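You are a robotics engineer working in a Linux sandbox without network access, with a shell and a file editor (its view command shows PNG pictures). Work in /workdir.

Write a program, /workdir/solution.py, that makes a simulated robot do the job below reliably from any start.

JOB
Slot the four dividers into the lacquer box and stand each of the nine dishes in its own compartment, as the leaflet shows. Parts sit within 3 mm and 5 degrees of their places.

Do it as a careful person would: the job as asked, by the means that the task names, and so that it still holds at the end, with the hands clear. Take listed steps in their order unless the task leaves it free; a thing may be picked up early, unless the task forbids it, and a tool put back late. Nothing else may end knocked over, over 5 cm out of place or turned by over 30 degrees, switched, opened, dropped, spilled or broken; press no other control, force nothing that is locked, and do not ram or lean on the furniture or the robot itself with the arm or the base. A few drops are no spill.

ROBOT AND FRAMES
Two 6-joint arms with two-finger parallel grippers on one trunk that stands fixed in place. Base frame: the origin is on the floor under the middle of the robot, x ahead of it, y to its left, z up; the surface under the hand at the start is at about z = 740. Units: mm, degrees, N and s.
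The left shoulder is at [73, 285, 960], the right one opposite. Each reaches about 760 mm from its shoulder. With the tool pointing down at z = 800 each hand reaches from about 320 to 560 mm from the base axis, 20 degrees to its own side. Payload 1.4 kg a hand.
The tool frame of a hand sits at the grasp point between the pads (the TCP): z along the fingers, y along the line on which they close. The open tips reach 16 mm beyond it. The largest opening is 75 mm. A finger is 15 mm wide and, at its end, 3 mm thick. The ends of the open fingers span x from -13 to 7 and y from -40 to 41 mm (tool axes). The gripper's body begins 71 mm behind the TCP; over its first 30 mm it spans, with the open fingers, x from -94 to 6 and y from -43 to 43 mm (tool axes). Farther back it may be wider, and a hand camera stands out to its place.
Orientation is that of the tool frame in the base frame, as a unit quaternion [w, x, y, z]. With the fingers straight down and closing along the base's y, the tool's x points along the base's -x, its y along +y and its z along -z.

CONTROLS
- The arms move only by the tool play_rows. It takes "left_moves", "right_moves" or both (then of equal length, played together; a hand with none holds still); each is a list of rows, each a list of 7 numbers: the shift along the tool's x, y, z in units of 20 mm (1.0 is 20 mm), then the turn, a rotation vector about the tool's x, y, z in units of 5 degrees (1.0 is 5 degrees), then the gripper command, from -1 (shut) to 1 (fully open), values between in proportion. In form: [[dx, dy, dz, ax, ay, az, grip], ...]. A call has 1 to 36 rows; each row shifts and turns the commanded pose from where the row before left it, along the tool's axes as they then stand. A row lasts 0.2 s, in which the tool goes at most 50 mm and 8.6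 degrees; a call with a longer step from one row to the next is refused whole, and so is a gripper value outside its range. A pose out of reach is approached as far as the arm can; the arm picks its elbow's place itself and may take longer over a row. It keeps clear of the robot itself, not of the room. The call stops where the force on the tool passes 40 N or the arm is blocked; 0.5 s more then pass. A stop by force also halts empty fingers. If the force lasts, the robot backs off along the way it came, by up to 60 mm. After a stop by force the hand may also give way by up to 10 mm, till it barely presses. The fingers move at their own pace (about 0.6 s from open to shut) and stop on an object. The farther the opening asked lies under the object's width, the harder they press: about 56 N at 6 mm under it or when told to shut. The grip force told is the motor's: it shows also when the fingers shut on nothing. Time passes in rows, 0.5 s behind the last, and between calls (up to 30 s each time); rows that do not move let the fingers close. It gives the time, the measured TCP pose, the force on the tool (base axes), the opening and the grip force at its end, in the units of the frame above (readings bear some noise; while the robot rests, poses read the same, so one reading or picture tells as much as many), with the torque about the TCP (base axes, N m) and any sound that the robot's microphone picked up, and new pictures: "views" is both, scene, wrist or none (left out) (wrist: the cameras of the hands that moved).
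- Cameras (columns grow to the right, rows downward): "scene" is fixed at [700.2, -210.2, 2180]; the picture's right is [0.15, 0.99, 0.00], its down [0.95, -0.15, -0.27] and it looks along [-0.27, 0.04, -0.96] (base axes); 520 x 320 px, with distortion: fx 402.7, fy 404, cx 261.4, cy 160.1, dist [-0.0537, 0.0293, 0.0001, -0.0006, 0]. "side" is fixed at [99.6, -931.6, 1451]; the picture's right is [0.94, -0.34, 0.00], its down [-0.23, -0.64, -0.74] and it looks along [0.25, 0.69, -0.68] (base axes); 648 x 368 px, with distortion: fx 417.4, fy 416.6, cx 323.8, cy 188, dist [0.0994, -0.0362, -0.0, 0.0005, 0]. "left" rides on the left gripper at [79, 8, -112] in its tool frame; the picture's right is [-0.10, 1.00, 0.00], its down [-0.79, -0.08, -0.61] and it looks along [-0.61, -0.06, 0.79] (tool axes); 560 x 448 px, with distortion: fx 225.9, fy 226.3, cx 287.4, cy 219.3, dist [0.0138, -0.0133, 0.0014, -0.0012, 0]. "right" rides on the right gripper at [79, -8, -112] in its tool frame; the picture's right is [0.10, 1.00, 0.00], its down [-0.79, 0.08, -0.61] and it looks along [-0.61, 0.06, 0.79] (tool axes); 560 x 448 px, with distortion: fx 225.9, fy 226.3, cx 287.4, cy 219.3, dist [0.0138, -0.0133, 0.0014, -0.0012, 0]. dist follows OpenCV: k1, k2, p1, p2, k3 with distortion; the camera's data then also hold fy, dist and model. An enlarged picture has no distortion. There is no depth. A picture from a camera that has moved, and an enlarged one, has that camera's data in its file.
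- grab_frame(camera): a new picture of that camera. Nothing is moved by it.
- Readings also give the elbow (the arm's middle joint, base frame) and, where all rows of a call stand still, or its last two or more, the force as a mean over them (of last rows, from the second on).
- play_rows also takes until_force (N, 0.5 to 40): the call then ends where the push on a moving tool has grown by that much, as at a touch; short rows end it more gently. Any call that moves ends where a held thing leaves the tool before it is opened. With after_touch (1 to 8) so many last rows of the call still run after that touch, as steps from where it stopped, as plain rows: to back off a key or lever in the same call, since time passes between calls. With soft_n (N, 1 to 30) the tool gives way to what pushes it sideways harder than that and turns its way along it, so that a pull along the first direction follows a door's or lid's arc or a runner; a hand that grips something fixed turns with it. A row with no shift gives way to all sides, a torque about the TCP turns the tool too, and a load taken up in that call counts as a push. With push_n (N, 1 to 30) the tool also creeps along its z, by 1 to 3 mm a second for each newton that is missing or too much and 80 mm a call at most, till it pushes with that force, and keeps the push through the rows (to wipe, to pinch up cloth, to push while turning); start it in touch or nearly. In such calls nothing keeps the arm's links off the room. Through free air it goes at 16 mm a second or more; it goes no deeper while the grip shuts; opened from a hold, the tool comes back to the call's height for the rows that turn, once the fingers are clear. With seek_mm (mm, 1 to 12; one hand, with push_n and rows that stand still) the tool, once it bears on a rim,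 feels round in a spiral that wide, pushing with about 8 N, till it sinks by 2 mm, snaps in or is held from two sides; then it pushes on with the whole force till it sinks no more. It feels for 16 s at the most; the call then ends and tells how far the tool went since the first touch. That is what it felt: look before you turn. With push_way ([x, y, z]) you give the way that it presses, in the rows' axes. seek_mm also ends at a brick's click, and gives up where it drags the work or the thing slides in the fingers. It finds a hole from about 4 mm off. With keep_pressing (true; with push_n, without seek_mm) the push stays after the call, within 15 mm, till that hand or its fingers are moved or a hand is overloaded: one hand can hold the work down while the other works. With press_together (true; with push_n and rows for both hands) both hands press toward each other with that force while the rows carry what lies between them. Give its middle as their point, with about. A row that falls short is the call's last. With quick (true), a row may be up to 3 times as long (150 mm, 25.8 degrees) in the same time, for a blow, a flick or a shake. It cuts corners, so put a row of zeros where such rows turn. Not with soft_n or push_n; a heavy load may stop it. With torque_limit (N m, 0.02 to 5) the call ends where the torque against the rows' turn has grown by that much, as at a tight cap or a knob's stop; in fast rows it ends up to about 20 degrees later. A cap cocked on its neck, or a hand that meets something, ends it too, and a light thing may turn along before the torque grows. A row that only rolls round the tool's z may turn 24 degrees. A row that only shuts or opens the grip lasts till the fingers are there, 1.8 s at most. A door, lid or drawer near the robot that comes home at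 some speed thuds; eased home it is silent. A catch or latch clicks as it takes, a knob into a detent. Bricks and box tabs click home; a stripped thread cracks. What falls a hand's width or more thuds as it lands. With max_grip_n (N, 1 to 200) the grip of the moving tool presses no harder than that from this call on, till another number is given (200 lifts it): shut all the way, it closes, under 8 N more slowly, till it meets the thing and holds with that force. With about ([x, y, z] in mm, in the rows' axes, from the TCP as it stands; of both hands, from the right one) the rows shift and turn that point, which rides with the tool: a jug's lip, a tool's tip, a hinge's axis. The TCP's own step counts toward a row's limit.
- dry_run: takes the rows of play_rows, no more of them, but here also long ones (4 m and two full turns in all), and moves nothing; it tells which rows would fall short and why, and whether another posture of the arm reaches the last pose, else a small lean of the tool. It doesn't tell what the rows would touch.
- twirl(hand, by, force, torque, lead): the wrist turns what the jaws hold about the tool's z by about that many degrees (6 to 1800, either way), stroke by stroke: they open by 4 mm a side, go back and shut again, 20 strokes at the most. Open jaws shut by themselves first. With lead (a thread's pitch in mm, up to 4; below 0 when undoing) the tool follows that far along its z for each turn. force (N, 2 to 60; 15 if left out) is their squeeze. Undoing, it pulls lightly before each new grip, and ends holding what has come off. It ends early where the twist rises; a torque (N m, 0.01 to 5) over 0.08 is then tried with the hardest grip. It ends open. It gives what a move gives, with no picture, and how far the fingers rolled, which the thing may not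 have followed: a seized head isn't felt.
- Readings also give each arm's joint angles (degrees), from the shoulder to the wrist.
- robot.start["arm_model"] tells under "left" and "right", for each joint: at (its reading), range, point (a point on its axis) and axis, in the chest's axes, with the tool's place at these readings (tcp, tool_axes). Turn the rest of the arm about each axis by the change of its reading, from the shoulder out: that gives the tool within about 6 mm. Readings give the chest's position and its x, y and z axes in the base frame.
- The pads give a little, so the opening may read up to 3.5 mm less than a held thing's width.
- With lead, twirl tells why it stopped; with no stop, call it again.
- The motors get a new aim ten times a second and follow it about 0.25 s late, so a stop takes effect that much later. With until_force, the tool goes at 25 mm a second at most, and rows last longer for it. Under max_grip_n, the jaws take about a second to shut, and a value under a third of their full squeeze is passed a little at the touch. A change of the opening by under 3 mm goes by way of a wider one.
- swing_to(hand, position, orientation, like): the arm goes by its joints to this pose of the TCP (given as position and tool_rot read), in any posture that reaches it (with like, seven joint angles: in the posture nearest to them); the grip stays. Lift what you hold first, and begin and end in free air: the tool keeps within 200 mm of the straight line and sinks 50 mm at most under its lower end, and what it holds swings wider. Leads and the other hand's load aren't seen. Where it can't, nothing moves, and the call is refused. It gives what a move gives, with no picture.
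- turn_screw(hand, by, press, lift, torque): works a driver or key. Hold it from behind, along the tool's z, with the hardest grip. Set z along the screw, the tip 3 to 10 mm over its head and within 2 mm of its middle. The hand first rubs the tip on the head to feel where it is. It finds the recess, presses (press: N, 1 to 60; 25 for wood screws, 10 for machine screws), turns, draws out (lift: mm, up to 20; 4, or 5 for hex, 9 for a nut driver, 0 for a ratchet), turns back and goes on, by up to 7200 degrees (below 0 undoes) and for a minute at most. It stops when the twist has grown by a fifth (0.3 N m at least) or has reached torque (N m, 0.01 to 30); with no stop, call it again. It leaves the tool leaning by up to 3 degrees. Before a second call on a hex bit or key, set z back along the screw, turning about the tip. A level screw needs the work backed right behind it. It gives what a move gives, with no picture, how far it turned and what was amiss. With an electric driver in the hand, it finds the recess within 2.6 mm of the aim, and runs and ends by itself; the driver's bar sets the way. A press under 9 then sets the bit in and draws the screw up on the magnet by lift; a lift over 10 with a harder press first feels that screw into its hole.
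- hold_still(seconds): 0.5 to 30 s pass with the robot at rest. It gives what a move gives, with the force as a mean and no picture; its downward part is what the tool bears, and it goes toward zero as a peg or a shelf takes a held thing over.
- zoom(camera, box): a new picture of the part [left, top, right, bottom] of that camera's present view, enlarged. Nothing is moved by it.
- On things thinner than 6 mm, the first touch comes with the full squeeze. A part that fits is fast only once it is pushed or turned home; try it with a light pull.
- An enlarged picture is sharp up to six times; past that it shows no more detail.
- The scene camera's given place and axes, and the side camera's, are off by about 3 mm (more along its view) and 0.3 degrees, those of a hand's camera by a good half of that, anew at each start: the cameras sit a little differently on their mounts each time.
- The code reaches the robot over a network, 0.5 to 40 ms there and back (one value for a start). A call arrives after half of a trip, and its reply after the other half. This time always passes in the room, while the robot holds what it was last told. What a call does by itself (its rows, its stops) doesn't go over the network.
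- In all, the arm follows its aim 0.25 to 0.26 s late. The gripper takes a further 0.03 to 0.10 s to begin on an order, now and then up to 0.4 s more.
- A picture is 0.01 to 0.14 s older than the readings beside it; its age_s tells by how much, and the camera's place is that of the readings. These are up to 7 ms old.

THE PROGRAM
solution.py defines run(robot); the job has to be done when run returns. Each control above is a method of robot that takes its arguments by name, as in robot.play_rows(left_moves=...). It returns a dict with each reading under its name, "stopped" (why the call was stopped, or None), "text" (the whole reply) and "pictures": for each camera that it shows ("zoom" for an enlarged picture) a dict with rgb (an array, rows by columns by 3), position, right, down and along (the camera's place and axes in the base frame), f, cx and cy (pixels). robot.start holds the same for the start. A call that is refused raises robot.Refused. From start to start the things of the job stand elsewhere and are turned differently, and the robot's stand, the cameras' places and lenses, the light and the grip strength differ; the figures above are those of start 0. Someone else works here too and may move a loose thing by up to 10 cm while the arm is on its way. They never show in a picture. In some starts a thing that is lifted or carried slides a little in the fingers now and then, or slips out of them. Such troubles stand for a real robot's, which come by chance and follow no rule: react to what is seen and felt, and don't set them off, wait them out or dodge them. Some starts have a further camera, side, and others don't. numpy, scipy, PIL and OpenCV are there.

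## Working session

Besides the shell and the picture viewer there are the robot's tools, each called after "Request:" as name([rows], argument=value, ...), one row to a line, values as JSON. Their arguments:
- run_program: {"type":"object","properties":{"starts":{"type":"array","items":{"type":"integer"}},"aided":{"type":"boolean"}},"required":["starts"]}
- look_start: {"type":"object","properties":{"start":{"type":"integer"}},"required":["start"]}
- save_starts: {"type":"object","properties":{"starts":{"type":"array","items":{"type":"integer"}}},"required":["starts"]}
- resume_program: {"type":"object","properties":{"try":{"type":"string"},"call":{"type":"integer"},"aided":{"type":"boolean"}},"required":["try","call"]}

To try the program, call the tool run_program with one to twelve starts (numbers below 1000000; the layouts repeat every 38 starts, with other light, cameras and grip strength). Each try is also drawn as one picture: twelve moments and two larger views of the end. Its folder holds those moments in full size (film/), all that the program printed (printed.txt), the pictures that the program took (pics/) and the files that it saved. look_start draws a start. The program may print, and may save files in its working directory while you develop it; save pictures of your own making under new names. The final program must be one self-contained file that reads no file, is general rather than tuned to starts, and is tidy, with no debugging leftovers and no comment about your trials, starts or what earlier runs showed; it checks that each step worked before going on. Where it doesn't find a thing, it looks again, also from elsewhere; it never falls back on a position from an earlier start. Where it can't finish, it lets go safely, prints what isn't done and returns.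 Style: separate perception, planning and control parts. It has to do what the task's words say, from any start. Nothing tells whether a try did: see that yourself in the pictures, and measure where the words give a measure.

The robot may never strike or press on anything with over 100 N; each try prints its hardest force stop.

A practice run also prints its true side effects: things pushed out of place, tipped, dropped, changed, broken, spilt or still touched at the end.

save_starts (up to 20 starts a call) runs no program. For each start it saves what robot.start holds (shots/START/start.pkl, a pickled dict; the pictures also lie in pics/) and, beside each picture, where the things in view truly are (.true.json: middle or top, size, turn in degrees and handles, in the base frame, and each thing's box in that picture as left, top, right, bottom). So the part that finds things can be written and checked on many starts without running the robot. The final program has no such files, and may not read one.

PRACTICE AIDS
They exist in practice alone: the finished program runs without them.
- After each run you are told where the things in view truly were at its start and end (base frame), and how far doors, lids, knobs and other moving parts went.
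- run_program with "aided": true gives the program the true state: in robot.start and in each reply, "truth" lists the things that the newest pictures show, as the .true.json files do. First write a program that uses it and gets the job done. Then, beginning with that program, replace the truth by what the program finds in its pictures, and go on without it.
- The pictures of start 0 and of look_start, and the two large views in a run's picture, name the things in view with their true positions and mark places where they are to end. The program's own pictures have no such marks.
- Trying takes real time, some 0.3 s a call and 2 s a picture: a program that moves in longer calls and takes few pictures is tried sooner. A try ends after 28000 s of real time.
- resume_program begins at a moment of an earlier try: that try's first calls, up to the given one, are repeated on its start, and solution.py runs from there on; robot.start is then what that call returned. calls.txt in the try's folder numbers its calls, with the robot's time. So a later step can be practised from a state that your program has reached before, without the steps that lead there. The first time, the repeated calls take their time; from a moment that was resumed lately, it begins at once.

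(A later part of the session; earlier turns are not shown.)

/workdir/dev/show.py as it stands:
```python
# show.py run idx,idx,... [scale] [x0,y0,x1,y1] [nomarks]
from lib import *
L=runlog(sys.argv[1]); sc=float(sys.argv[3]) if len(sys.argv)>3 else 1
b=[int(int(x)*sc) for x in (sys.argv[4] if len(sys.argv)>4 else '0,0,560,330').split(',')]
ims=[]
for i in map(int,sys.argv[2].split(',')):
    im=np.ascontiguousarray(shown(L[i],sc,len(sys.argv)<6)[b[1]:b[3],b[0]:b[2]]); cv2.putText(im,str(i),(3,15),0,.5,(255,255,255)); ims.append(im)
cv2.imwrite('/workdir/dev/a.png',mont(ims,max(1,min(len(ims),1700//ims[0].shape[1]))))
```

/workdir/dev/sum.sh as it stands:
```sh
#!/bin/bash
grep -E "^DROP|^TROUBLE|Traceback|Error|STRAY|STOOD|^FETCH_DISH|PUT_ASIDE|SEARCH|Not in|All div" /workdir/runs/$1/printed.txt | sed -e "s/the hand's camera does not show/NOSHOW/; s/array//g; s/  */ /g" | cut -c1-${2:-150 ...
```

```bash
cd /workdir && cat src/p5_arm.py && sed -n 288,308p src/p6_job.py
```

```text
# ======================================================================================================
# Control: one arm
# ======================================================================================================

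class Trouble(Exception):
    """A step did not work out."""


def enlarged(robot, camera, corner, size):
    return View(robot.zoom(camera=camera, box=[int(edge) for edge in (*corner, *(corner + size))])["pictures"]["zoom"])


class ArmModel:
    """Where the tool truly is at given joint readings: joint offsets, and small shifts of root and tool."""

    DOUBT = np.array([2.0] * 6 + [10.0] * 3 + [1.5] * 3 + [0.3] * 3)
    NOISE = np.array([1.0] * 3 + [0.25] * 3)

    def __init__(self, side):
        self.side = side
        self.setbacks = []      # postures in which the present step went wrong; the next try takes others
        self.forget()

    def forget(self):
        self.errors, self.sightings = np.zeros(len(self.DOUBT)), []
        self.base = np.eye(4)       # where the robot stands by this arm's readings, in the fixed camera's terms

    def tool(self, joints, errors=None):
        errors = self.errors if errors is None else errors
        return pose(errors[6:9]) @ forward(self.side, joints + errors[:6]) @ nudge(errors[9:])

    def joints(self, tool):
        return inverse(self.side, pose(-self.errors[6:9]) @ tool @ inv(nudge(self.errors[9:]))) - self.errors[:6]

    @property
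    def least_elbow(self):
        """The more the hand's pitch differs from its reading, the sooner a straighter elbow gains no more reach."""
        return min(25 + 3 * abs(self.errors[1:4].sum()), 44)

    def reaches(self, tool):
        joints = self.joints(tool)
        return np.all((joints > JOINT_MIN) & (joints < JOINT_MAX + 1)) and joints[2] > self.least_elbow - 4

    def stretched(self, tool, farther):
        """The pose, moved along the pads: outward by up to so much, or a little inward if the arm is too short."""
        along = unit(np.cross(tool[:3, 1], Z))
        outward = along * np.sign(along @ (tool[:3, 3] - ARM_ROOT[self.side]))
        tools = pose(np.outer(np.arange(farther, -5, -0.5), outward)) @ tool
        return tools[np.argmax(self.joints(tools)[:, 2] > self.least_elbow)]

    def learn(self, joints, tool):
        def misfit(errors):
            return np.concatenate([twist(self.tool(at, errors), seen) / self.NOISE for at, seen in self.sightings]
                                  + [errors / self.DOUBT])

        self.sightings.append((joints, tool))
        self.errors = least_squares(misfit, self.errors, loss="soft_l1", f_scale=2.0, max_nfev=8).x
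        self.base = pose(np.mean([(seen - forward(self.side, at))[:3, 3] for at, seen in self.sightings], 0) * [1, 1, 0])


class Arm:
    """Moves one arm by its joints, leaning on each by its friction, and takes its hand's pictures."""

    FRICTION = np.array([0.39, 0.57, 0.48, 0.44, 0.53, 0.44])    # how far a moving joint trails its command,
    REACH_FRICTION = np.array([0, 0.85, 0, 0, 0, 0]) / 1000      # and how much farther for each mm of reach
    SCATTER = np.array([0.05, 0.13, 0.28, 0.12, 0.09, 0.09])     # how far it may still land from its aim
    STIFFNESS = np.array([1400.0] * 3 + [175.0] * 3)             # N mm for each degree
    JOINT_SETS = np.array(list(itertools.product((False, True), repeat=6))[1:])

    def __init__(self, robot, side):
        self.robot, self.side, self.model = robot, side, ArmModel(side)
        self.opening, self.mount = FULL_OPENING, None
        self.weight, self.droop = 0.0, np.zeros(6)
        self._read(robot.start)
        self.command = forward(side, self.joints)

    def _read(self, reply):
        """Keep a reply's readings. The joints are sharpened with the pose that is read beside them."""
        sign = -1 if self.side == "left" else 1
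        told = np.delete(reply[f"{self.side}_joint angles"], 2)
        joints = (told - [0, 0, 0, 0, 90, 0]) * [sign, 1, 1, 1, -sign, -sign]
        rotation = Rotation.from_quat(np.roll(reply[f"{self.side}_tool_rot"], -1)).as_matrix()
        weights = 0.04 / np.array([0.2] * 3 + [0.08] * 3)
        jacobian = joint_jacobian(lambda at: forward(self.side, at), joints) * weights[:, None]
        misfit = twist(forward(self.side, joints), pose(reply[f"{self.side}_position"], rotation)) * weights
        self.joints = joints + np.linalg.solve(jacobian.T @ jacobian + np.eye(6), jacobian.T @ misfit)
        self.width, self.force = reply[f"{self.side}_gripper_width"], np.array(reply[f"{self.side}_wrist_force"])

    @property
    def tool(self):
        return self.model.tool(self.joints)

    def take_stock(self):
        """Swing up a little in free air. This fixes the commanded pose, from which all rows count."""
        joints = np.clip(self.joints - [0, 2, 0, -2, 0, 0], JOINT_MIN + [1, 1, 12, 1, 1, 1], JOINT_MAX - 2)
        goal = forward(self.side, joints)
        self._read(self.robot.swing_to(hand=self.side, position=goal[:3, 3].tolist(),
                                       orientation=np.roll(Rotation.from_matrix(goal[:3, :3]).as_quat(), 1).tolist()))
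        self.command = goal

    def _rows_to(self, joints):
        goal = forward(self.side, np.clip(joints, JOINT_MIN + [1, 1, 4, 0.3, 1, 0.3], JOINT_MAX - 0.3))
        step = inv(self.command) @ goal
        count = int(max(np.linalg.norm(step[:3, 3]) / 48, np.linalg.norm(turn_of(step)) / 8.2)) + 1
        spin, grip = turn_of(step) / count, float(np.clip(2 * self.opening / FULL_OPENING - 1, -1, 1))
        self.command = goal
        return [(turn(-spin * k) @ step[:3, 3] / count / 20).tolist() + (spin / 5).tolist() + [grip]
                for k in range(count)]

    def _play(self, rows, **options):
        for first in range(0, len(rows), 36):
            reply = self.robot.play_rows(**{f"{self.side}_moves": rows[first:first + 36]}, **options)
            self._read(reply)
            short = [text for name, text in reply.items() if name.startswith(f"{self.side} hand out of reach")]
            if reply["stopped"] or short:
                self.command = forward(self.side, self.joints)
                raise Trouble(f"the {self.side} arm was stopped: {reply['stopped'] or short[0]}")

    def _order(self, joints, leaning=0.0):
        """The command under which the joints come to this posture, leaning this way on their friction."""
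        place = partial(forward, self.side)
        reach = np.hypot(*(place(joints)[:3, 3] - ARM_ROOT[self.side])[:2])
        bearing = self.weight * np.degrees(joint_jacobian(place, joints)[2]) / self.STIFFNESS
        return joints + self.droop + bearing + leaning * (self.FRICTION + reach * self.REACH_FRICTION)

    def follow(self, path):
        """Pass through postures, one a row, then wait and take the lean off the joints so that they stay."""
        rows, aim, leaning = [], self.joints, np.zeros(6)
        for joints in path:
            leaning, aim = np.clip(leaning + (joints - aim) / 0.03, -1, 1), joints
            rows += self._rows_to(self._order(aim, leaning))
        self._play(rows + [row for share in (1, 1, 0) for row in self._rows_to(self._order(aim, share * leaning))])

    def sweep(self, path):
        """Follow a path through free air. What each joint then falls short of its aim tells of its droop."""
        moving = np.abs(path[-1] - self.joints) > 1
        self.follow(path)
        self.droop += 0.15 * np.clip(path[-1] - self.joints, -0.7, 0.7) * moving

    def miss(self, goal, focus):
        """How far a frame that rides on the tool is from where the goal would put it, in that frame's axes."""
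        return twist(np.eye(4), inv(goal @ focus) @ self.tool @ focus)

    def posture(self, goal, focus, slack, joint_sets=JOINT_SETS):
        """Joints that bring the focus to the goal. Rough joints stay still where smoother ones can make up for them."""
        if not self.model.reaches(goal):
            raise Trouble(f"the {self.side} arm cannot reach there")
        ideal, undo = self.model.joints(goal), inv(goal @ focus)
        jacobian = joint_jacobian(lambda at: undo @ self.model.tool(at) @ focus, ideal) / np.array(slack)[:, None]
        choices = []
        for moving in joint_sets:
            off = np.where(moving, 0, self.joints - ideal)
            off[moving] = np.linalg.lstsq(jacobian[:, moving], -jacobian @ off, rcond=None)[0]
            left = np.abs(jacobian @ off)
            choices.append(((left.max() > 0.7, left @ left + ((jacobian * self.SCATTER * moving) ** 2).sum()), off))
        return ideal + min(choices, key=lambda choice: choice[0])[1]

    def step(self, goal, focus=np.eye(4), slack=(1, 1, 1, 0.5, 0.5, 0.5), pace=0.5):
        self.follow(glide(self.model, self.joints, self.posture(goal, focus, slack), pace=pace))

    def feel_along(self, goals, focus, slack):
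        """Pass through nearby poses in touch with something. The elbow, the roughest joint, takes no part."""
        self.follow([self.posture(goal, focus, slack, [np.arange(6) != 2]) for goal in goals])

    def settle(self, goal, focus, slack, tries=5):
        """Step toward the goal until the readings put the focus within its slack."""
        for _ in range(tries):
            if np.all(np.abs(self.miss(goal, focus)) <= slack):
                break
            self.step(goal, focus, slack)

    def align(self, sight, focus, slack, looks=3):
        """Settle on the goal that sight() gives from a new picture, until a picture shows the focus there."""
        for _ in range(looks):
            goal = sight()
            if np.all(np.abs(self.miss(goal, focus)) <= slack):
                break
            self.settle(goal, focus, 0.75 * np.array(slack), tries=4)
        return goal

    def grip(self, opening, **limit):
        self.opening = opening
        self._play([row for _ in range(3) for row in self._rows_to(self._order(self.joints))], **limit)

    def look(self):
        """A picture from the hand's camera, placed by the arm's model, with the gripper blanked out."""
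        view = View(self.robot.grab_frame(camera=self.side)["pictures"][self.side])
        if self.mount is None:
            fit = fit_shape(view, partial(finger_outline, opening=self.opening), self.tool, (2, 2, 2, 0.2, 0.2, 0.2), view.pose)
            if not fit.holds(0.7):
                raise Trouble(f"the {self.side} hand's camera does not show the fingers")
            self.mount = inv(fit.pose) @ view.pose
        view.pose = self.tool @ self.mount
        view.hidden = view.covered([apply(self.model.base, PLATE_HULL), *gripper_solids(self.tool, self.width + 1)], 2)
        return view

    def look_closer(self, view, points):
        """The part of a view from the present posture that shows these points, enlarged."""
        pixels = view.project(points)
        size = view.size * np.clip(((np.ptp(pixels, axis=0) + 12) / view.size).max(), 1 / 6, 1)
        close = enlarged(self.robot, self.side, np.clip((pixels.max(0) + pixels.min(0) - size) / 2, 0, view.size - size), size)
        close.pose = view.pose @ inv(view.given) @ close.given
        close.hidden = close.covered(gripper_solids(self.tool, self.width + 1), 6)
        return close
            box = self.sight_box(arm.look(), box, 1.5)
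            return at(depth, gap)

        self.travel_to(pose(way) @ box @ slot @ showing_pose(load.grasp))
        view = arm.look()
        self.sight_held_bar(view)
        box, corner = self.sight_box(view, box, 4), load.pose @ LOW_CORNER
        arm.settle(at(-7, gap), corner, (1.5, 1.5, 2, 0.6, 0.5, 0.5))
        arm.align(partial(sight, -4, gap), corner, (0.9, 0.9, 2.2, 1.3, 0.8, 0.35))
        arm.step(at(5, gap - 0.5), corner, (0.5, 0.5, 1.5, 2, 1.2, 0.3), pace=0.15)
        slack = (0.5, 0.5, 1, 1.5, 1, 0.15)
        arm.feel_along([at(5 + 0.4 * row, max(WALL_PULL, -1.5 * row), aside)
                        for row, aside in enumerate((0, 0, 0, 1.5, 2.5, 0, -1.5, -2.5, 0, 0))], corner, slack)
        short, aside, high = arm.miss(sight(8, 0), corner)[:3]
        entered = abs(short) < 3 and abs(aside) < 2 and high < 4
        if entered:
            arm.feel_along([at(10 + row, WALL_PULL, swing=swing)
                            for row, swing in enumerate((0, 0, 0, 0, 0, 0.4, 0.8, 0, -0.4, -0.8, 0))], corner, slack)
            arm.feel_along([at(21, -1, slope=slope) for slope in np.linspace(BAR_SLOPE, -0.3, 7)], corner, slack)
            sight(0, 0)
            ends = apply(inv(box @ slot) @ arm.tool @ load.pose, [-X * BAR_HALF, X * BAR_HALF])
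```

```bash
cd /workdir && cat src/p2_shapes.py && grep -n "def fit_stray_dish" -A40 src/p3_survey.py
```

```text
BAR_CONTRAST = {("plain", "tray"): WOODINESS, ("plain", "box"): LIGHTNESS,
                ("black", "tray"): -BLUENESS, ("black", "box"): -REDNESS}
BAR_BLOOM = {"plain": 0.1, "black": -0.03}      # a light thing looks a little wider than it is, a dark one narrower


def box_outline(eye, filled=()):
    """The rim and the slots, and the top edges of the dividers that are in; filled lists (kind, pose)."""
    edges = []
    pieces = ((-113, -SLOT_AT - 7), (-SLOT_AT + 7, SLOT_AT - 7), (SLOT_AT + 7, 113))
    for quarter in range(4):
        wall = level_pose((0, 0, 0), 90 * quarter)
        lines = [edge_line((BOX_OUTER, -119, BOX_TOP), (BOX_OUTER, 119, BOX_TOP), X, LIGHTNESS, 4)
                 ] if eye @ wall[:3, 0] < BOX_OUTER else []
        lines += [edge_line((BOX_INNER, a, BOX_TOP), (BOX_INNER, b, BOX_TOP), -X, REDNESS, 4) for a, b in pieces]
        for slot in (-SLOT_AT, SLOT_AT):
            mouth = apply(wall, (BOX_LINER, slot, 0))
            free = all(abs(apply(inv(frame), mouth)[1]) > 5 for _, frame in filled)
            if free and BOX_LINER - eye @ wall[:3, 0] > 0.2 * eye[2]:
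                lines += [edge_line((BOX_LINER, slot + side * SLOT_HALF, 10), (BOX_LINER, slot + side * SLOT_HALF, 25),
                                    side * Y, GLOW) for side in (-1, 1)]
        edges.append(moved_edges(wall, np.concatenate(lines)))
    for kind, frame in filled:
        across = apply(inv(frame), eye)[1]
        for side in (-1, 1):
            if kind == "plain" or side * across < BAR_SIDE:
                toward, measure = (-side * Y, LIGHTNESS) if kind == "plain" else (side * Y, REDNESS)
                edges += [moved_edges(frame, edge_line((a, side * BAR_SIDE, BAR_TOP), (b, side * BAR_SIDE, BAR_TOP),
                                                       toward, measure, 4)) for a, b in pieces]
    return np.concatenate(edges)


def bar_outline(eye, kind, ground):
    """A divider's silhouette against the tray or the box, and the edges of its top face.

    Black lacquer mirrors the ground where it is seen at a grazing angle, and is as dark as its top where it is not.
    """
    contrast = BAR_CONTRAST[kind, ground]
    half, middle = np.array([BAR_HALF, BAR_SIDE + BAR_BLOOM[kind], BAR_TOP / 2]), Z * BAR_TOP / 2
    edges = []
    for first, second in itertools.combinations((X, -X, Y, -Y, -Z, Z), 2):
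        along = np.cross(first, second)
        seen = [(eye - middle) @ face > half @ np.abs(face) for face in (first, second)]
        crease = all(seen) and second[2] > 0
        if along.any() and (seen[0] != seen[1] or crease):
            centre, reach = middle + half * (first + second), (half - 0.8) * along
            line = edge_line(centre - reach, centre + reach, -first if seen[1] else -second,
                             ANY_CHANGE if crease else contrast, np.abs(along) @ (2.5, 0.4, 1.5))
            facing = unit(eye - line[:, 0]) @ (first if seen[0] else second)
            edges.append(line if kind == "plain" else line[facing < 0.35 if crease else facing > 0.15])
    edges = np.concatenate(edges)
    in_notch = (np.abs(np.abs(edges[:, 0, 0]) - SLOT_AT) < NOTCH_MOUTH) & ((edges[:, 0, 2] > 1) == (kind == "plain"))
    return edges[~in_notch]


def bar_ends_there(view, bar, kind, ground):
    """Whether the divider's colour stops at its near end. Its long edges fit as well when it lies farther along."""
    inside = np.linspace((3 - BAR_HALF, 0, BAR_TOP), (8 - BAR_HALF, 0, BAR_TOP), 5)
    end_face_shows = apply(inv(bar), view.pose[:3, 3])[0] < -BAR_HALF
    beyond = inside - 11 * X - Z * BAR_TOP * end_face_shows
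    on, off = np.median(view.colours(view.project(apply(bar, np.stack([inside, beyond])))), 1)
    return (on - off) @ BAR_CONTRAST[kind, ground] > 12


def dish_outline(eye, sunk=False):
    """Both edges of a dish's rim, as far as the food leaves them free, and its silhouette unless it is sunk in the box."""
    outward, aside = circle(72), np.hypot(*eye[:2]) + 1
    along, ahead = np.cross(Z, outward), outward @ eye
    steepness, behind = (eye[2] - DISH_RIM) / aside, -ahead / aside

    def arc(radius, height, shown):
        return edge_samples(outward * radius + Z * height, along, outward - Z, ANY_CHANGE)[shown]

    lip = DISH_RIM + np.clip(1 - steepness, 0, 0.9)     # it is rounded, so its outline lies higher when seen from the side
    edges = [arc(DISH_RADIUS, lip, behind < max(0.6 * steepness, -0.2)),
             arc(DISH_MOUTH, DISH_RIM, (behind < 0.4 * steepness - 0.1) & (steepness > 0))]
    (hip_radius, hip_height), (foot_radius, foot_height) = DISH_HIP, DISH_FOOT
    if not sunk:
        foot = outward * foot_radius + Z * foot_height
        past_hip = (foot + (eye - foot) * hip_height / max(eye[2], hip_height))[:, :2]
        from_below = behind < -0.6 * steepness - 0.3
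        edges += [arc(*DISH_HIP, (ahead > DISH_RADIUS + 0.2 * abs(eye[2])) | from_below),
                  arc(*DISH_FOOT, (np.linalg.norm(past_hip, axis=1) > hip_radius + 1) & (behind < -0.3) | from_below)]
    if abs(steepness) < 1.7:
        for side in (-1, 1):
            flank = turn(Z * side * np.degrees(np.arccos(DISH_RADIUS / aside))) @ unit(eye * [1, 1, 0])
            top, hip = flank * DISH_RADIUS + Z * DISH_RIM, flank * hip_radius + Z * hip_height
            edges.append(edge_line(top, (top + hip) / 2 if sunk else hip, flank, ANY_CHANGE, 2.2)[1:])
    return np.concatenate(edges)


def wall_is_plain(view, dish, hidden):
    """Whether the picture is smooth where this dish's wall would be. If not, the fit has taken the food for the wall."""
    eye, outward = apply(inv(dish), view.pose[:3, 3]), circle(48)
    pixels = view.project(apply(dish, 25 * outward[:, None] + np.outer(np.linspace(12, 31, 12), Z)))
    shown = view.shows(pixels, hidden) & (outward @ eye > DISH_RADIUS + 0.3 * np.linalg.norm(eye))[:, None]
    jumps = np.linalg.norm(np.diff(view.colours(pixels), axis=1), axis=-1)[shown[:, 1:] & shown[:, :-1]] > 20
    return jumps.sum() <= 0.35 * len(jumps) + 2


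def fit_dish(view, guess, doubt, pivot, hidden, sunk):
    """Fit a dish near its guess. Stripes in the food can lead a wide search astray, so narrow ones follow if need be."""
    best = Fit(guess, 0.0, 0)
    for shift, width in zip((0 * X, 0 * X, -Z, X, -X, Y, -Y, Z, -2 * Z), (1, *[0.4] * 8)):
        start = pivot @ pose(shift * doubt[:3]) @ inv(pivot) @ guess
        fit = fit_shape(view, partial(dish_outline, sunk=sunk), start, np.repeat([width, 1], 3) * doubt, pivot, hidden)
        if fit.holds(best.share + 0.04) and wall_is_plain(view, fit.pose, hidden):
            best = fit
        if best.holds(0.8):
            break
    return best


def leaflet_outline(eye):
    up = turn(Y * LEAFLET_LEAN) @ Z * LEAFLET_LENGTH
    sides = [edge_line(side * LEAFLET_HALF, side * LEAFLET_HALF + up, -side, Z, 6) for side in (Y, -Y)]
    return np.concatenate(sides + [edge_line(-Y * LEAFLET_HALF, Y * LEAFLET_HALF, unit(up), Z, 6)])


def cuboid(low, high):
    return np.array([[x, y, z] for x in (low[0], high[0]) for y in (low[1], high[1]) for z in (low[2], high[2])], float)


BAR_HULL = cuboid((-BAR_HALF, -BAR_SIDE, 0), (BAR_HALF, BAR_SIDE, BAR_TOP))
DISH_HULL, DISH_WALL, DISH_BASE, DISH_FOOD = (
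    np.concatenate([circle(24) * radius + Z * height for radius, height in profile])
    for profile in (((DISH_RADIUS, 2), (DISH_RADIUS, DISH_RIM)), (DISH_HIP, (DISH_RADIUS, DISH_RIM)),
                    (DISH_FOOT, (DISH_FOOT[0], DISH_HIP[1])), ((DISH_MOUTH, DISH_RIM), (15, DISH_TOP))))
LEAFLET_HULL = np.array([turn(Y * LEAFLET_LEAN) @ (0, y * (LEAFLET_HALF + 5), z * (LEAFLET_LENGTH + 5))
                         for y in np.linspace(-1, 1, 9) for z in np.linspace(0, 1, 7)])
PLATE_HULL = np.array(list(itertools.product(*map(np.linspace, *ARM_PLATE, (8, 29, 2)))))


def finger_sections(opening, side):
    """The corners of each section of one finger, in the tool's frame."""
    return np.array([[(x, side * (opening / 2 + y), z) for x in (back, FINGER_FRONT) for y in (0, thickness)]
                     for z, back, thickness in FINGER])


def gripper_solids(tool, opening):
    solids = [cuboid((-95, -45, -100), (8, 45, -55))]
    for side in (-1, 1):
        sections = finger_sections(opening, side)
        solids += [np.concatenate(pair) for pair in zip(sections, sections[1:])]
    return [apply(tool, solid) for solid in solids]


def finger_outline(eye, opening):
    """The fingers' silhouette as the hand's own camera sees it, in the tool's frame."""
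    inner = [(-9, 0.56, 13), (-16, 0.61, 6), (-24.3, 1.17, -2), (-33.5, 2.13, -10), (-45, 3.32, -20)]
    outer = [(FINGER_FRONT, y, z) for y, z in
             ((2.8, 13), (4.13, 6), (5.61, -2), (6.9, -10), (10.52, -20), (14.81, -30), (18.9, -40))]
    chains = [(np.array(chain) + Y * opening / 2) * (1, side, 1) for side in (-1, 1) for chain in (inner, outer)]
    return np.concatenate([edge_samples(np.linspace(a, b, 5, endpoint=False), unit(b - a), Y, ANY_CHANGE)
                           for chain in chains for a, b in zip(chain, chain[1:])])


225:def fit_stray_dish(view, name, point, floor):
226-    """The pose of a dish near this point, whichever way it lies, or None. Its outline and its glaze both have to fit."""
227-    glaze, centre = glaze_likeness(view.smooth, name), Z * DISH_TOP / 2
228-
229-    def overlap(dish):
230-        solids = [apply(dish, DISH_WALL), apply(dish, DISH_BASE)]
231-        body, near = (view.covered(solids, margin) > view.hidden for margin in (0, 10))
232-        food = (view.covered([apply(dish, DISH_FOOD)], 0) > 0) & (apply(inv(dish), view.pose[:3, 3])[2] > DISH_RIM)
233-        return glaze[body > food].sum() / ((body > food).sum() + glaze[near > body].sum() + 0.2 * glaze[food].sum() + 1)
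234-
235-    def refit(guess, doubt, freedom=2.0):
236-        return fit_shape(view, dish_outline, guess, doubt * np.array([1, 1] + [freedom] * 4), pose(apply(guess, centre)))
237-
238-    def at_rest(fit, tilt, anchor, height, margin):
239-        """The dish as it would rest on the floor at this tilt, with its anchor at this height, if that fits as well."""
240-        (resting,) = view.on_plane(view.project(apply(fit.pose, anchor)), floor + height)
241-        righting = turn(unit(np.cross(Z, fit.pose[:3, 2])) * (tilt - tilt_of(fit.pose)))
242-        settled = refit(pose(resting, righting @ fit.pose[:3, :3]) @ pose(-anchor), 1.5, 0.1)
243-        return settled if settled.share >= fit.share - margin else fit
244-
245-    guesses, chance = [pose(point) @ lie @ pose(-centre) for lie in DISH_LIES], np.random.default_rng(0)
246-    for doubt, keep in ((6, 12), (3, 6), (1.5, 1)):
247-        fits = [refit(pose(chance.normal(size=3) * doubt * (0.5, 0.5, 1)) @ guess, doubt) for guess in guesses]
248-        fits = sorted(fits, key=lambda fit: -fit.share - overlap(fit.pose))[:keep]
249-        guesses = [fit.pose for fit in fits] * 2
250-    (fit,) = fits
251-    if tilt_of(fit.pose) < 45:
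252-        fit = at_rest(fit, 0, Z * DISH_RIM, DISH_RIM, 0.2 if fit.pose[2, 3] < floor - 3 else 0.0)
253-    elif abs(tilt_of(fit.pose) - 90) < 12:
254-        fit = at_rest(fit, 90, centre, DISH_RADIUS, 0.2)
255-    return fit.pose if fits[0].holds(0.75, 60) and overlap(fit.pose) > 0.2 and apply(fit.pose, centre)[2] > floor + 10 else None
256-
257-
258-def find_free_spots(view, things):
259-    """Places among the things where a dish can stand: the wood of the table or of a tray runs on all round them."""
260-    chart = Chart(view, TRAY_Z - 2, 4.0)
261-    red, green, blue = np.moveaxis(np.log(cv2.GaussianBlur(chart.rgb, (0, 0), 1) + 10), -1, 0)
262-    disc = (np.hypot(*chart.offsets(DISH_RADIUS + 22)) < DISH_RADIUS + 20).astype(np.uint8)
263-    change = sum(cv2.morphologyEx(layer, cv2.MORPH_GRADIENT, disc) for layer in (green / 3, red - green, green - blue))
264-    among = cv2.convexHull(np.float32([frame[:2, 3] for frame in things]))
265-    spots = []
```

```bash
cd /workdir/dev && python3 show.py 045_start131 114,115,116,117
```

```text
(no output)
```

View /workdir/dev/a.png

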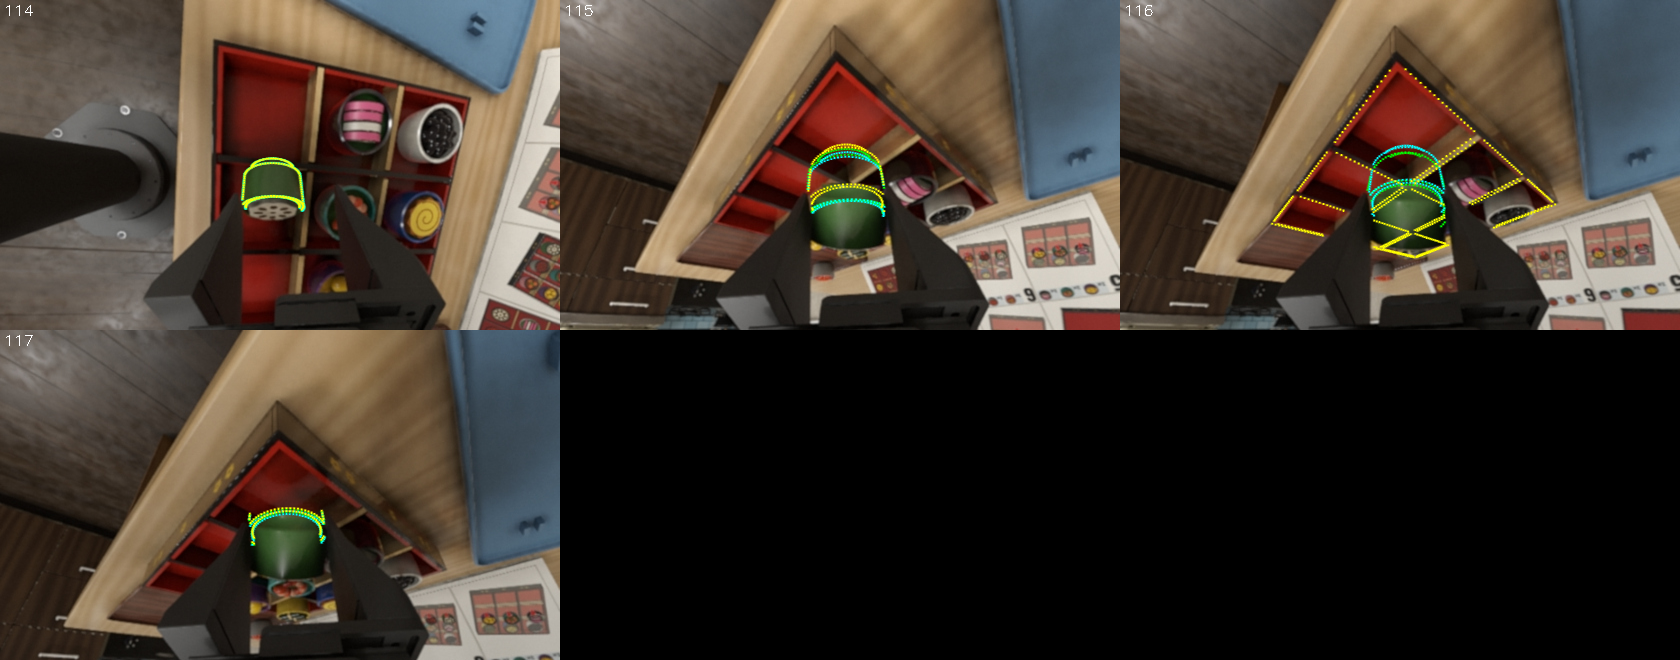

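```bash
cd /workdir && cat dev/trace.py && dev/sum.sh 045_start131 200 | tail -75 | head -50
```

```text
import pickle, sys, traceback
wrap=lambda a,p=360.:(a+p/2)%p-p/2
np.set_printoptions(precision=2,suppress=True,linewidth=200)
LOG=[]; STATE={'truth':[],'calls':0}
def packed(v):
    r,d,a,p=v.pose[:3].T
    return dict(png=cv2.imencode('.jpg',v.rgb.clip(0,255).astype(np.uint8)[...,::-1],[cv2.IMWRITE_JPEG_QUALITY,98,cv2.IMWRITE_JPEG_SAMPLING_FACTOR,cv2.IMWRITE_JPEG_SAMPLING_FACTOR_444])[1],position=p,right=r,down=d,along=a,f=v.focal[0],fy=v.focal[1],cx=v.centre[0],cy=v.centre[1],dist=v.distortion)
class Spy:
    def __init__(s,r): s.r=r; s.start=r.start; s.Refused=r.Refused
    def __getattr__(s,n):
        def f(**k):
            STATE['calls']+=1
            r=getattr(s.r,n)(**k)
            if n in('grab_frame','zoom'): STATE['truth']=r.get('truth',[])
            odd={a:b for a,b in r.items() if 'sound' in a or 'hear' in a or 'micro' in a}
            if odd or r.get('stopped'): print('   !!',STATE['calls'],odd,r.get('stopped'))
            return r
        return f
def wrapm(cls,name,before=None,after=None):
    g=getattr(cls,name,None)
    if g is None: return
    def f(self,*a,**k):
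        if before: before(self,*a,**k)
        r=g(self,*a,**k)
        if after: after(self,r,*a,**k)
        return r
    setattr(cls,name,f)
def _view(self,v,*a,**k):
    J=STATE['job']; A=self if isinstance(self,Arm) else J.arm; v.index=len(LOG)
    LOG.append(dict(view=packed(v),wrist=isinstance(self,Arm),side=A.side,tool=A.tool,joints=A.joints,width=A.width,truth=STATE['truth'],held=J.load and J.load.pose,fits=[],call=STATE['calls'],filled=list(J.layout.filled),dishes=dict(J.layout.dishes),box=J.layout.box,racked=list(J.layout.racked),leaflet=J.layout.leaflet,errors={s:m.errors for s,m in J.models.items()}))
wrapm(Arm,'look',after=_view); wrapm(Arm,'look_closer',after=_view); wrapm(Job,'table_view',after=_view); wrapm(Job,'box_view',after=_view)
_fit=fit_shape
def fit_shape(view,outline,guess,doubt,pivot=None,hidden=None):
    f=_fit(view,outline,guess,doubt,pivot,hidden); n=getattr(outline,'func',outline).__name__; kw=getattr(outline,'keywords',{})
    if hasattr(view,'index'):
        e=LOG[view.index]; e['fits'].append(dict(name=n,kw=pickle.loads(pickle.dumps(kw)),guess=guess,doubt=doubt,pivot=pivot,pose=f.pose,share=f.share,hidden=cv2.imencode('.png',view.hidden if hidden is None else hidden)[1] if e['wrist'] else None))
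        P=guess if pivot is None else pivot
        if e['wrist']: print('   #%d c%d %s %.2f/%d'%(view.index,e['call'],n[:-8],f.share,f.count),twist(np.eye(4),inv(P)@f.pose@inv(guess)@P))
    return f
_stray=fit_stray_dish
def fit_stray_dish(view,name,point,floor):
    i=view.index; del view.index; r=_stray(view,name,point,floor); view.index=i
    T={t['name']:t for t in STATE['truth']}.get(name+' dish',{})
    print(' STRAY #%d'%i,name,point,None if r is None else (apply(r,20*Z),round(tilt_of(r)),r[:3,2]),T.get('centre'),T.get('tilt'))
    if r is not None: LOG[i]['fits'].append(dict(name='dish_outline',kw={},pose=r,share=1))
    return r
def _st0(self,*a,**k): STATE['q']=self.joints
def _st1(self,r,goal,focus=np.eye(4),*a,**k): print('      step',self.joints-STATE['q'],'miss',self.miss(goal,focus),'F',self.force.round())
wrapm(Arm,'step',_st0,_st1)
wrapm(Arm,'grip',after=lambda s,r,o,*a,**k:print('   grip',o,'->',s.width))
wrapm(Job,'calibrate',after=lambda s,r:[print('CAL',m.side,len(m.sightings),m.errors) for m in s.models.values()])
wrapm(Arm,'feel_along',_st0,lambda s,r,goals,focus,*a:_st1(s,r,goals[-1],focus))
def _mv(m): return m and 'spin %d '%tilt_of(m.pick.spin)+'%s lean %d cost %.1f firm %d yaw %d at %s via %s'%(m.side,round(np.degrees(np.arcsin(m.grasp.tool[0,2]))),m.cost,m.grasp.firm,yaw_of(m.pick.spin),apply(m.grasp.tool,8*Z),None if m.stopover is None else m.stopover[:3,3])
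def wrapf(name,after):
    g=globals()[name]
    def f(*a,**k):
        r=g(*a,**k); after(r,*a,**k); return r
    globals()[name]=f
wrapf('plan_bar',lambda r,*a:print(' PLAN',_mv(r))); wrapf('plan_dish',lambda r,*a:print(' PLAN',_mv(r))); wrapf('plan_rake',lambda r,*a:print(' PLAN rake',_mv(r),r and (r.stroke[[0,-1],:3,3].ravel(),round(yaw_of(r.stroke[0])),round(tilt_of(r.stroke[0])))))
wrapm(Job,'put_aside',before=lambda s:print('PUT_ASIDE'))
for _n in ('rake_dish','fetch_bar','fetch_dish','deliver_bar','deliver_dish','inspect_bar','search_dish','search_bar','examine'):
    wrapm(Job,_n,before=lambda s,k,*a,_n=_n:print(_n.upper(),k,'c%d'%STATE['calls']))
wrapm(Job,'insert_bar',after=lambda s,r,*a:print(' INSERTED',r))
def _off(L,n): o=inv(L.box@CELLS[n])@L.dishes[n]; return '%s %s %.1f'%(n,o[:3,3],tilt_of(o))
def _true(n):
    T={t['name']:t for t in STATE['truth']}
    if n+' dish' not in T or 'lacquer box' not in T: return ''
    b=T['lacquer box']; return 'true %s'%(apply(inv(level_pose(b['centre'],wrap(b['yaw'],90))@CELLS[n]),T[n+' dish']['centre'])[:2])
wrapm(Job,'deliver_dish',after=lambda s,r,n:print(' STOOD',_off(s.layout,n),_true(n)))
wrapm(Job,'survey',after=lambda s,r:print('SURVEY #%d c%d box'%(len(LOG)-1,STATE['calls']),s.layout.box[:2,3],'%.1f'%yaw_of(s.layout.box),'bars',len(s.layout.racked),'+',len(s.layout.filled),'dishes',len(s.layout.dishes),'placed',len(s.layout.placed),'leaflet',s.layout.leaflet is not None,*['|'+n[:4]+str((inv(s.layout.box@CELLS[n])@d)[:2,3].round(1)) for n,d in s.layout.dishes.items() if s.layout.in_box(d[:3,3])]))
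def _save(s,*a):
    import copy
    STATE.setdefault('saves',{})[STATE['calls']]=copy.deepcopy(dict(layout=vars(s.layout),side=s.arm.side,arms={k:dict({a:b for a,b in vars(A).items() if a not in('robot','model')},model=vars(A.model)) for k,A in s.arms.items()}))
wrapm(Job,'rake_dish',before=_save); wrapm(Job,'fetch_bar',before=_save); wrapm(Job,'fetch_dish',before=_save)
wrapm(Job,'__init__',before=lambda s,*a:STATE.update(job=s))
wrapm(Trouble,'__init__',before=lambda s,*a:print('TROUBLE c%d'%STATE['calls'],a[0][:100],STATE['job'].arm.tool[:3,3].round(),STATE['job'].arm.width))
_run=run
def run(robot):
    try: _run(Spy(robot))
    except Exception: traceback.print_exc(file=sys.stdout)
    pickle.dump(LOG,open('log.pkl','wb'))
    pickle.dump(STATE.get('saves'),open('saves.pkl','wb'))
    print(' '*3000)
FETCH_DISH black bean c178
 STOOD black bean [1.09 1.51 0.07] 0.2 
FETCH_DISH egg roll c197
 STOOD egg roll [3.06 1.63 0.08] 0.2 
FETCH_DISH egg roll c218
 STOOD egg roll [0.5 1.16 0.12] 0.2 
FETCH_DISH kelp roll c239
 STOOD kelp roll [-1.63 -0.22 0.08] 0.1 
FETCH_DISH fish cake c269
 STOOD fish cake [0.57 1.52 0.02] 0.0 
FETCH_DISH prawn c286
 STOOD prawn [-1.39 1.28 0.06] 0.1 
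FETCH_DISH chestnut c306
 STOOD chestnut [-0.41 0.24 0.04] 0.1 
FETCH_DISH lotus root c326
TROUBLE c334 the right arm was stopped: stopped in row 20 (right hand): the held thing left the tool; the command [377. 118. 832.] 25.7
SEARCH_DISH lotus root c347
 STRAY #109 lotus root [403.59 76.58 773. ] (([413.51, 74.74, 778.52]), 33, ([-0.53, 0.11, 0.84])) None None
FETCH_DISH lotus root c360
TROUBLE c374 the fingers missed the lotus root dish [405. 47. 801.] 63.4
SEARCH_DISH lotus root c387
 STRAY #113 lotus root [385.98 60.6 773. ] (([385.26, 62.57, 774.71]), 63, ([ 0.06, -0.89, 0.46])) None None
FETCH_DISH lotus root c399
TROUBLE c407 NOSHOW the lotus root dish where it was [373. 126. 830.] 51.8
TROUBLE c411 NOSHOW the lotus root dish where it was [370. 128. 796.] 51.8
TROUBLE c426 NOSHOW the lotus root dish where it was [374. 120. 829.] 51.8
TROUBLE c427 NOSHOW the lotus root dish where it was [374. 120. 829.] 51.8
TROUBLE c442 NOSHOW the lotus root dish where it was [375. 120. 829.] 50.5
TROUBLE c443 NOSHOW the lotus root dish where it was [375. 120. 829.] 50.5
PUT_ASIDE
TROUBLE c456 there is no place within reach for the lotus root dish [219. 541. 979.] 49.2
TROUBLE c471 NOSHOW the lotus root dish where it was [378. 126. 828.] 49.2
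TROUBLE c472 NOSHOW the lotus root dish where it was [378. 126. 828.] 49.2
TROUBLE c488 NOSHOW the lotus root dish where it was [372. 126. 826.] 49.2
TROUBLE c489 NOSHOW the lotus root dish where it was [372. 126. 826.] 49.2
TROUBLE c504 NOSHOW the lotus root dish where it was [373. 123. 828.] 48.8
TROUBLE c505 NOSHOW the lotus root dish where it was [373. 123. 828.] 48.8
PUT_ASIDE
TROUBLE c518 there is no place within reach for the lotus root dish [218. 539. 978.] 48.8
TROUBLE c532 NOSHOW the lotus root dish where it was [375. 118. 829.] 48.8
TROUBLE c533 NOSHOW the lotus root dish where it was [375. 118. 829.] 48.8
TROUBLE c549 NOSHOW the lotus root dish where it was [376. 126. 829.] 48.8
TROUBLE c550 NOSHOW the lotus root dish where it was [376. 126. 829.] 48.8
TROUBLE c566 NOSHOW the lotus root dish where it was [373. 126. 829.] 48.8
TROUBLE c567 NOSHOW the lotus root dish where it was [373. 126. 829.] 48.8
PUT_ASIDE
TROUBLE c580 there is no place within reach for the lotus root dish [218. 542. 978.] 48.8
TROUBLE c594 NOSHOW the lotus root dish where it was [373. 121. 828.] 48.8
TROUBLE c595 NOSHOW the lotus root dish where it was [373. 121. 828.] 48.8
TROUBLE c610 NOSHOW the lotus root dish where it was [373. 124. 828.] 48.8
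```

```bash
cd /workdir/dev && python3 show.py 045_start131 115,116,117,119,120,122 3 190,100,400,320 nomarks; grep -n "FETCH_DISH lotus root c399" -B6 -A45 ../runs/045_start131/printed.txt | cut -c1-190
```

```text
561-Setback: the fingers missed the lotus root dish
562-SURVEY #111 c387 box [459.53  47.75] 3.0 bars 0 + 4 dishes 9 placed 6 leaflet True |ches[-0.9  0.5] |blac[0.4 1.3] |egg [0.  1.1] |praw[-1.8  1.1] |fish[0.4 0.2] |kelp[-2.3 -0. ] |lotu[ 
563-SEARCH_DISH lotus root c387
564-EXAMINE lotus root c397
565- STRAY #113 lotus root [385.98  60.6  773.  ] (array([385.26,  62.57, 774.71]), 63, array([ 0.06, -0.89,  0.46])) None None
566- PLAN spin 50 left lean 25 cost 9.2 firm 1 yaw -59 at [ 0.  0. 26.] via None
567:FETCH_DISH lotus root c399
568-   #114 c401 dish 0.67/161 [ 3.33  0.28  3.6  -0.13  2.2   0.87]
569-   #114 c401 dish 0.71/164 [ 1.56  0.77  0.32  0.65 -3.11 -1.92]
570-   #114 c401 dish 0.71/164 [ 1.46  0.94  0.69  0.84 -2.76 -1.81]
571-   #114 c401 dish 0.65/161 [ 0.88  1.14  0.69 -0.47  3.08  1.82]
572-   #114 c401 dish 0.72/164 [ 3.97  0.71  0.33  0.59 -3.01 -1.95]
573-   #114 c401 dish 0.71/164 [ 1.45 -1.65  0.16  0.55 -3.08 -2.  ]
574-   #114 c401 dish 0.73/164 [ 1.66  3.17  0.47  0.7  -3.17 -1.94]
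575-   #114 c401 dish 0.71/164 [ 1.72  0.55 -0.02  0.49 -3.59 -2.14]
576-   #114 c401 dish 0.72/162 [ 1.38  1.15  0.9   0.95 -2.32 -1.53]
577-      step [-0.19  2.3   0.13 -2.26  0.02  0.  ] miss [-0.25  0.14  0.79  0.17  0.28  0.03] F [-1.  1. -0.]
578-      step [-0.1   3.35  0.61 -3.31 -0.02  0.49] miss [-0.7  -0.97  1.14 -0.07  0.79  0.07] F [-4.  5.  1.]
579-   grip 0 -> 52.1
580-      step [ 0.11 -4.74 -1.33  5.47 -0.22 -0.59] miss [-1.29 -2.04  3.45  0.03  0.18  0.12] F [ 3. -3. -1.]
581-DELIVER_DISH lotus root c405
582-   #115 c407 dish 0.36/157 [  0.2   -0.12 -10.23   0.06  -4.06  -0.  ]
583-   #115 c407 dish 0.31/159 [-0.05 -0.   -2.56  0.08  3.1  -0.  ]
584-   #115 c407 dish 0.29/160 [ 0.02 -0.    0.03  0.06  4.1  -0.  ]
585-   #115 c407 dish 0.29/160 [-0.06 -0.02 -2.61  0.05  2.67 -0.  ]
586-   #115 c407 dish 0.29/159 [-0.02 -0.   -2.    0.08  2.6  -0.  ]
587-   #115 c407 dish 0.27/159 [-0.05  0.   -2.59  0.05  3.25 -0.  ]
588-   #115 c407 dish 0.27/159 [-0.01 -0.03 -1.39  0.07  0.73 -0.  ]
589-   #115 c407 dish 0.22/156 [ 0.02 -0.02 -1.63  0.02 -4.   -0.  ]
590-   #115 c407 dish 0.37/156 [ 0.08  0.05 -0.74 -0.01 -8.1   0.  ]
591-TROUBLE c407 the hand's camera does not show the lotus root dish where it was [373. 126. 830.] 51.8
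592-   #116 c408 dish 0.52/156 [  4.22  -0.33  -9.77   0.03 -12.49  -0.  ]
593-   #116 c408 dish 0.40/154 [ -1.29  -0.11  -1.48   0.06 -18.74  -0.  ]
594-   #116 c408 dish 0.49/156 [  1.65  -0.07  -3.2    0.02 -13.14  -0.  ]
595-   #116 c408 dish 0.42/154 [ -0.76  -0.01  -5.2   -0.03 -20.56  -0.  ]
596-   #116 c408 dish 0.42/156 [  0.41  -0.09  -0.76   0.09 -14.8    0.  ]
597-   #116 c408 dish 0.39/154 [  1.95  -0.05  -2.92   0.02 -20.96  -0.  ]
598-   #116 c408 dish 0.40/156 [ -0.73  -0.08  -1.05  -0.01 -20.49  -0.  ]
599-   #116 c408 dish 0.40/154 [ -1.21  -0.06  -2.64   0.06 -22.37  -0.  ]
600-   #116 c408 dish 0.50/157 [  1.54  -0.09   0.58   0.   -12.75  -0.  ]
601-   #116 c408 box 0.85/187 [ 1.21  0.87  1.72 -0.01  0.3  -0.26]
602-      step [-0.11  2.56 -2.54  3.88  0.79  0.09] miss [-2.44 -0.31 -2.18  0.17  0.39  0.08] F [ 1.  0. -0.]
603-      step [-0.1   3.93  1.84 -5.87  0.09  0.31] miss [-0.67 -0.5  -0.93  0.16  0.31  0.31] F [ 0. -0. -1.]
604-   #117 c411 dish 0.43/97 [-0.07  0.    1.05 -0.    0.11  0.  ]
605-   #117 c411 dish 0.39/98 [-0.02 -0.   -0.1   0.   -0.07 -0.  ]
606-   #117 c411 dish 0.42/98 [-0.02 -0.    0.    0.   -0.   -0.  ]
607-   #117 c411 dish 0.43/97 [0.   0.   0.47 0.   0.19 0.  ]
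608-   #117 c411 dish 0.40/98 [-0.03 -0.   -0.32  0.   -0.16  0.  ]
609-   #117 c411 dish 0.39/98 [-0.03 -0.   -0.2   0.   -0.12 -0.  ]
610-   #117 c411 dish 0.39/98 [-0.03 -0.   -0.16  0.   -0.11 -0.  ]
611-   #117 c411 dish 0.44/97 [-0.01  0.    0.07 -0.    0.08  0.  ]
612-   #117 c411 dish 0.41/98 [0.01 0.   0.68 0.   0.18 0.  ]
```

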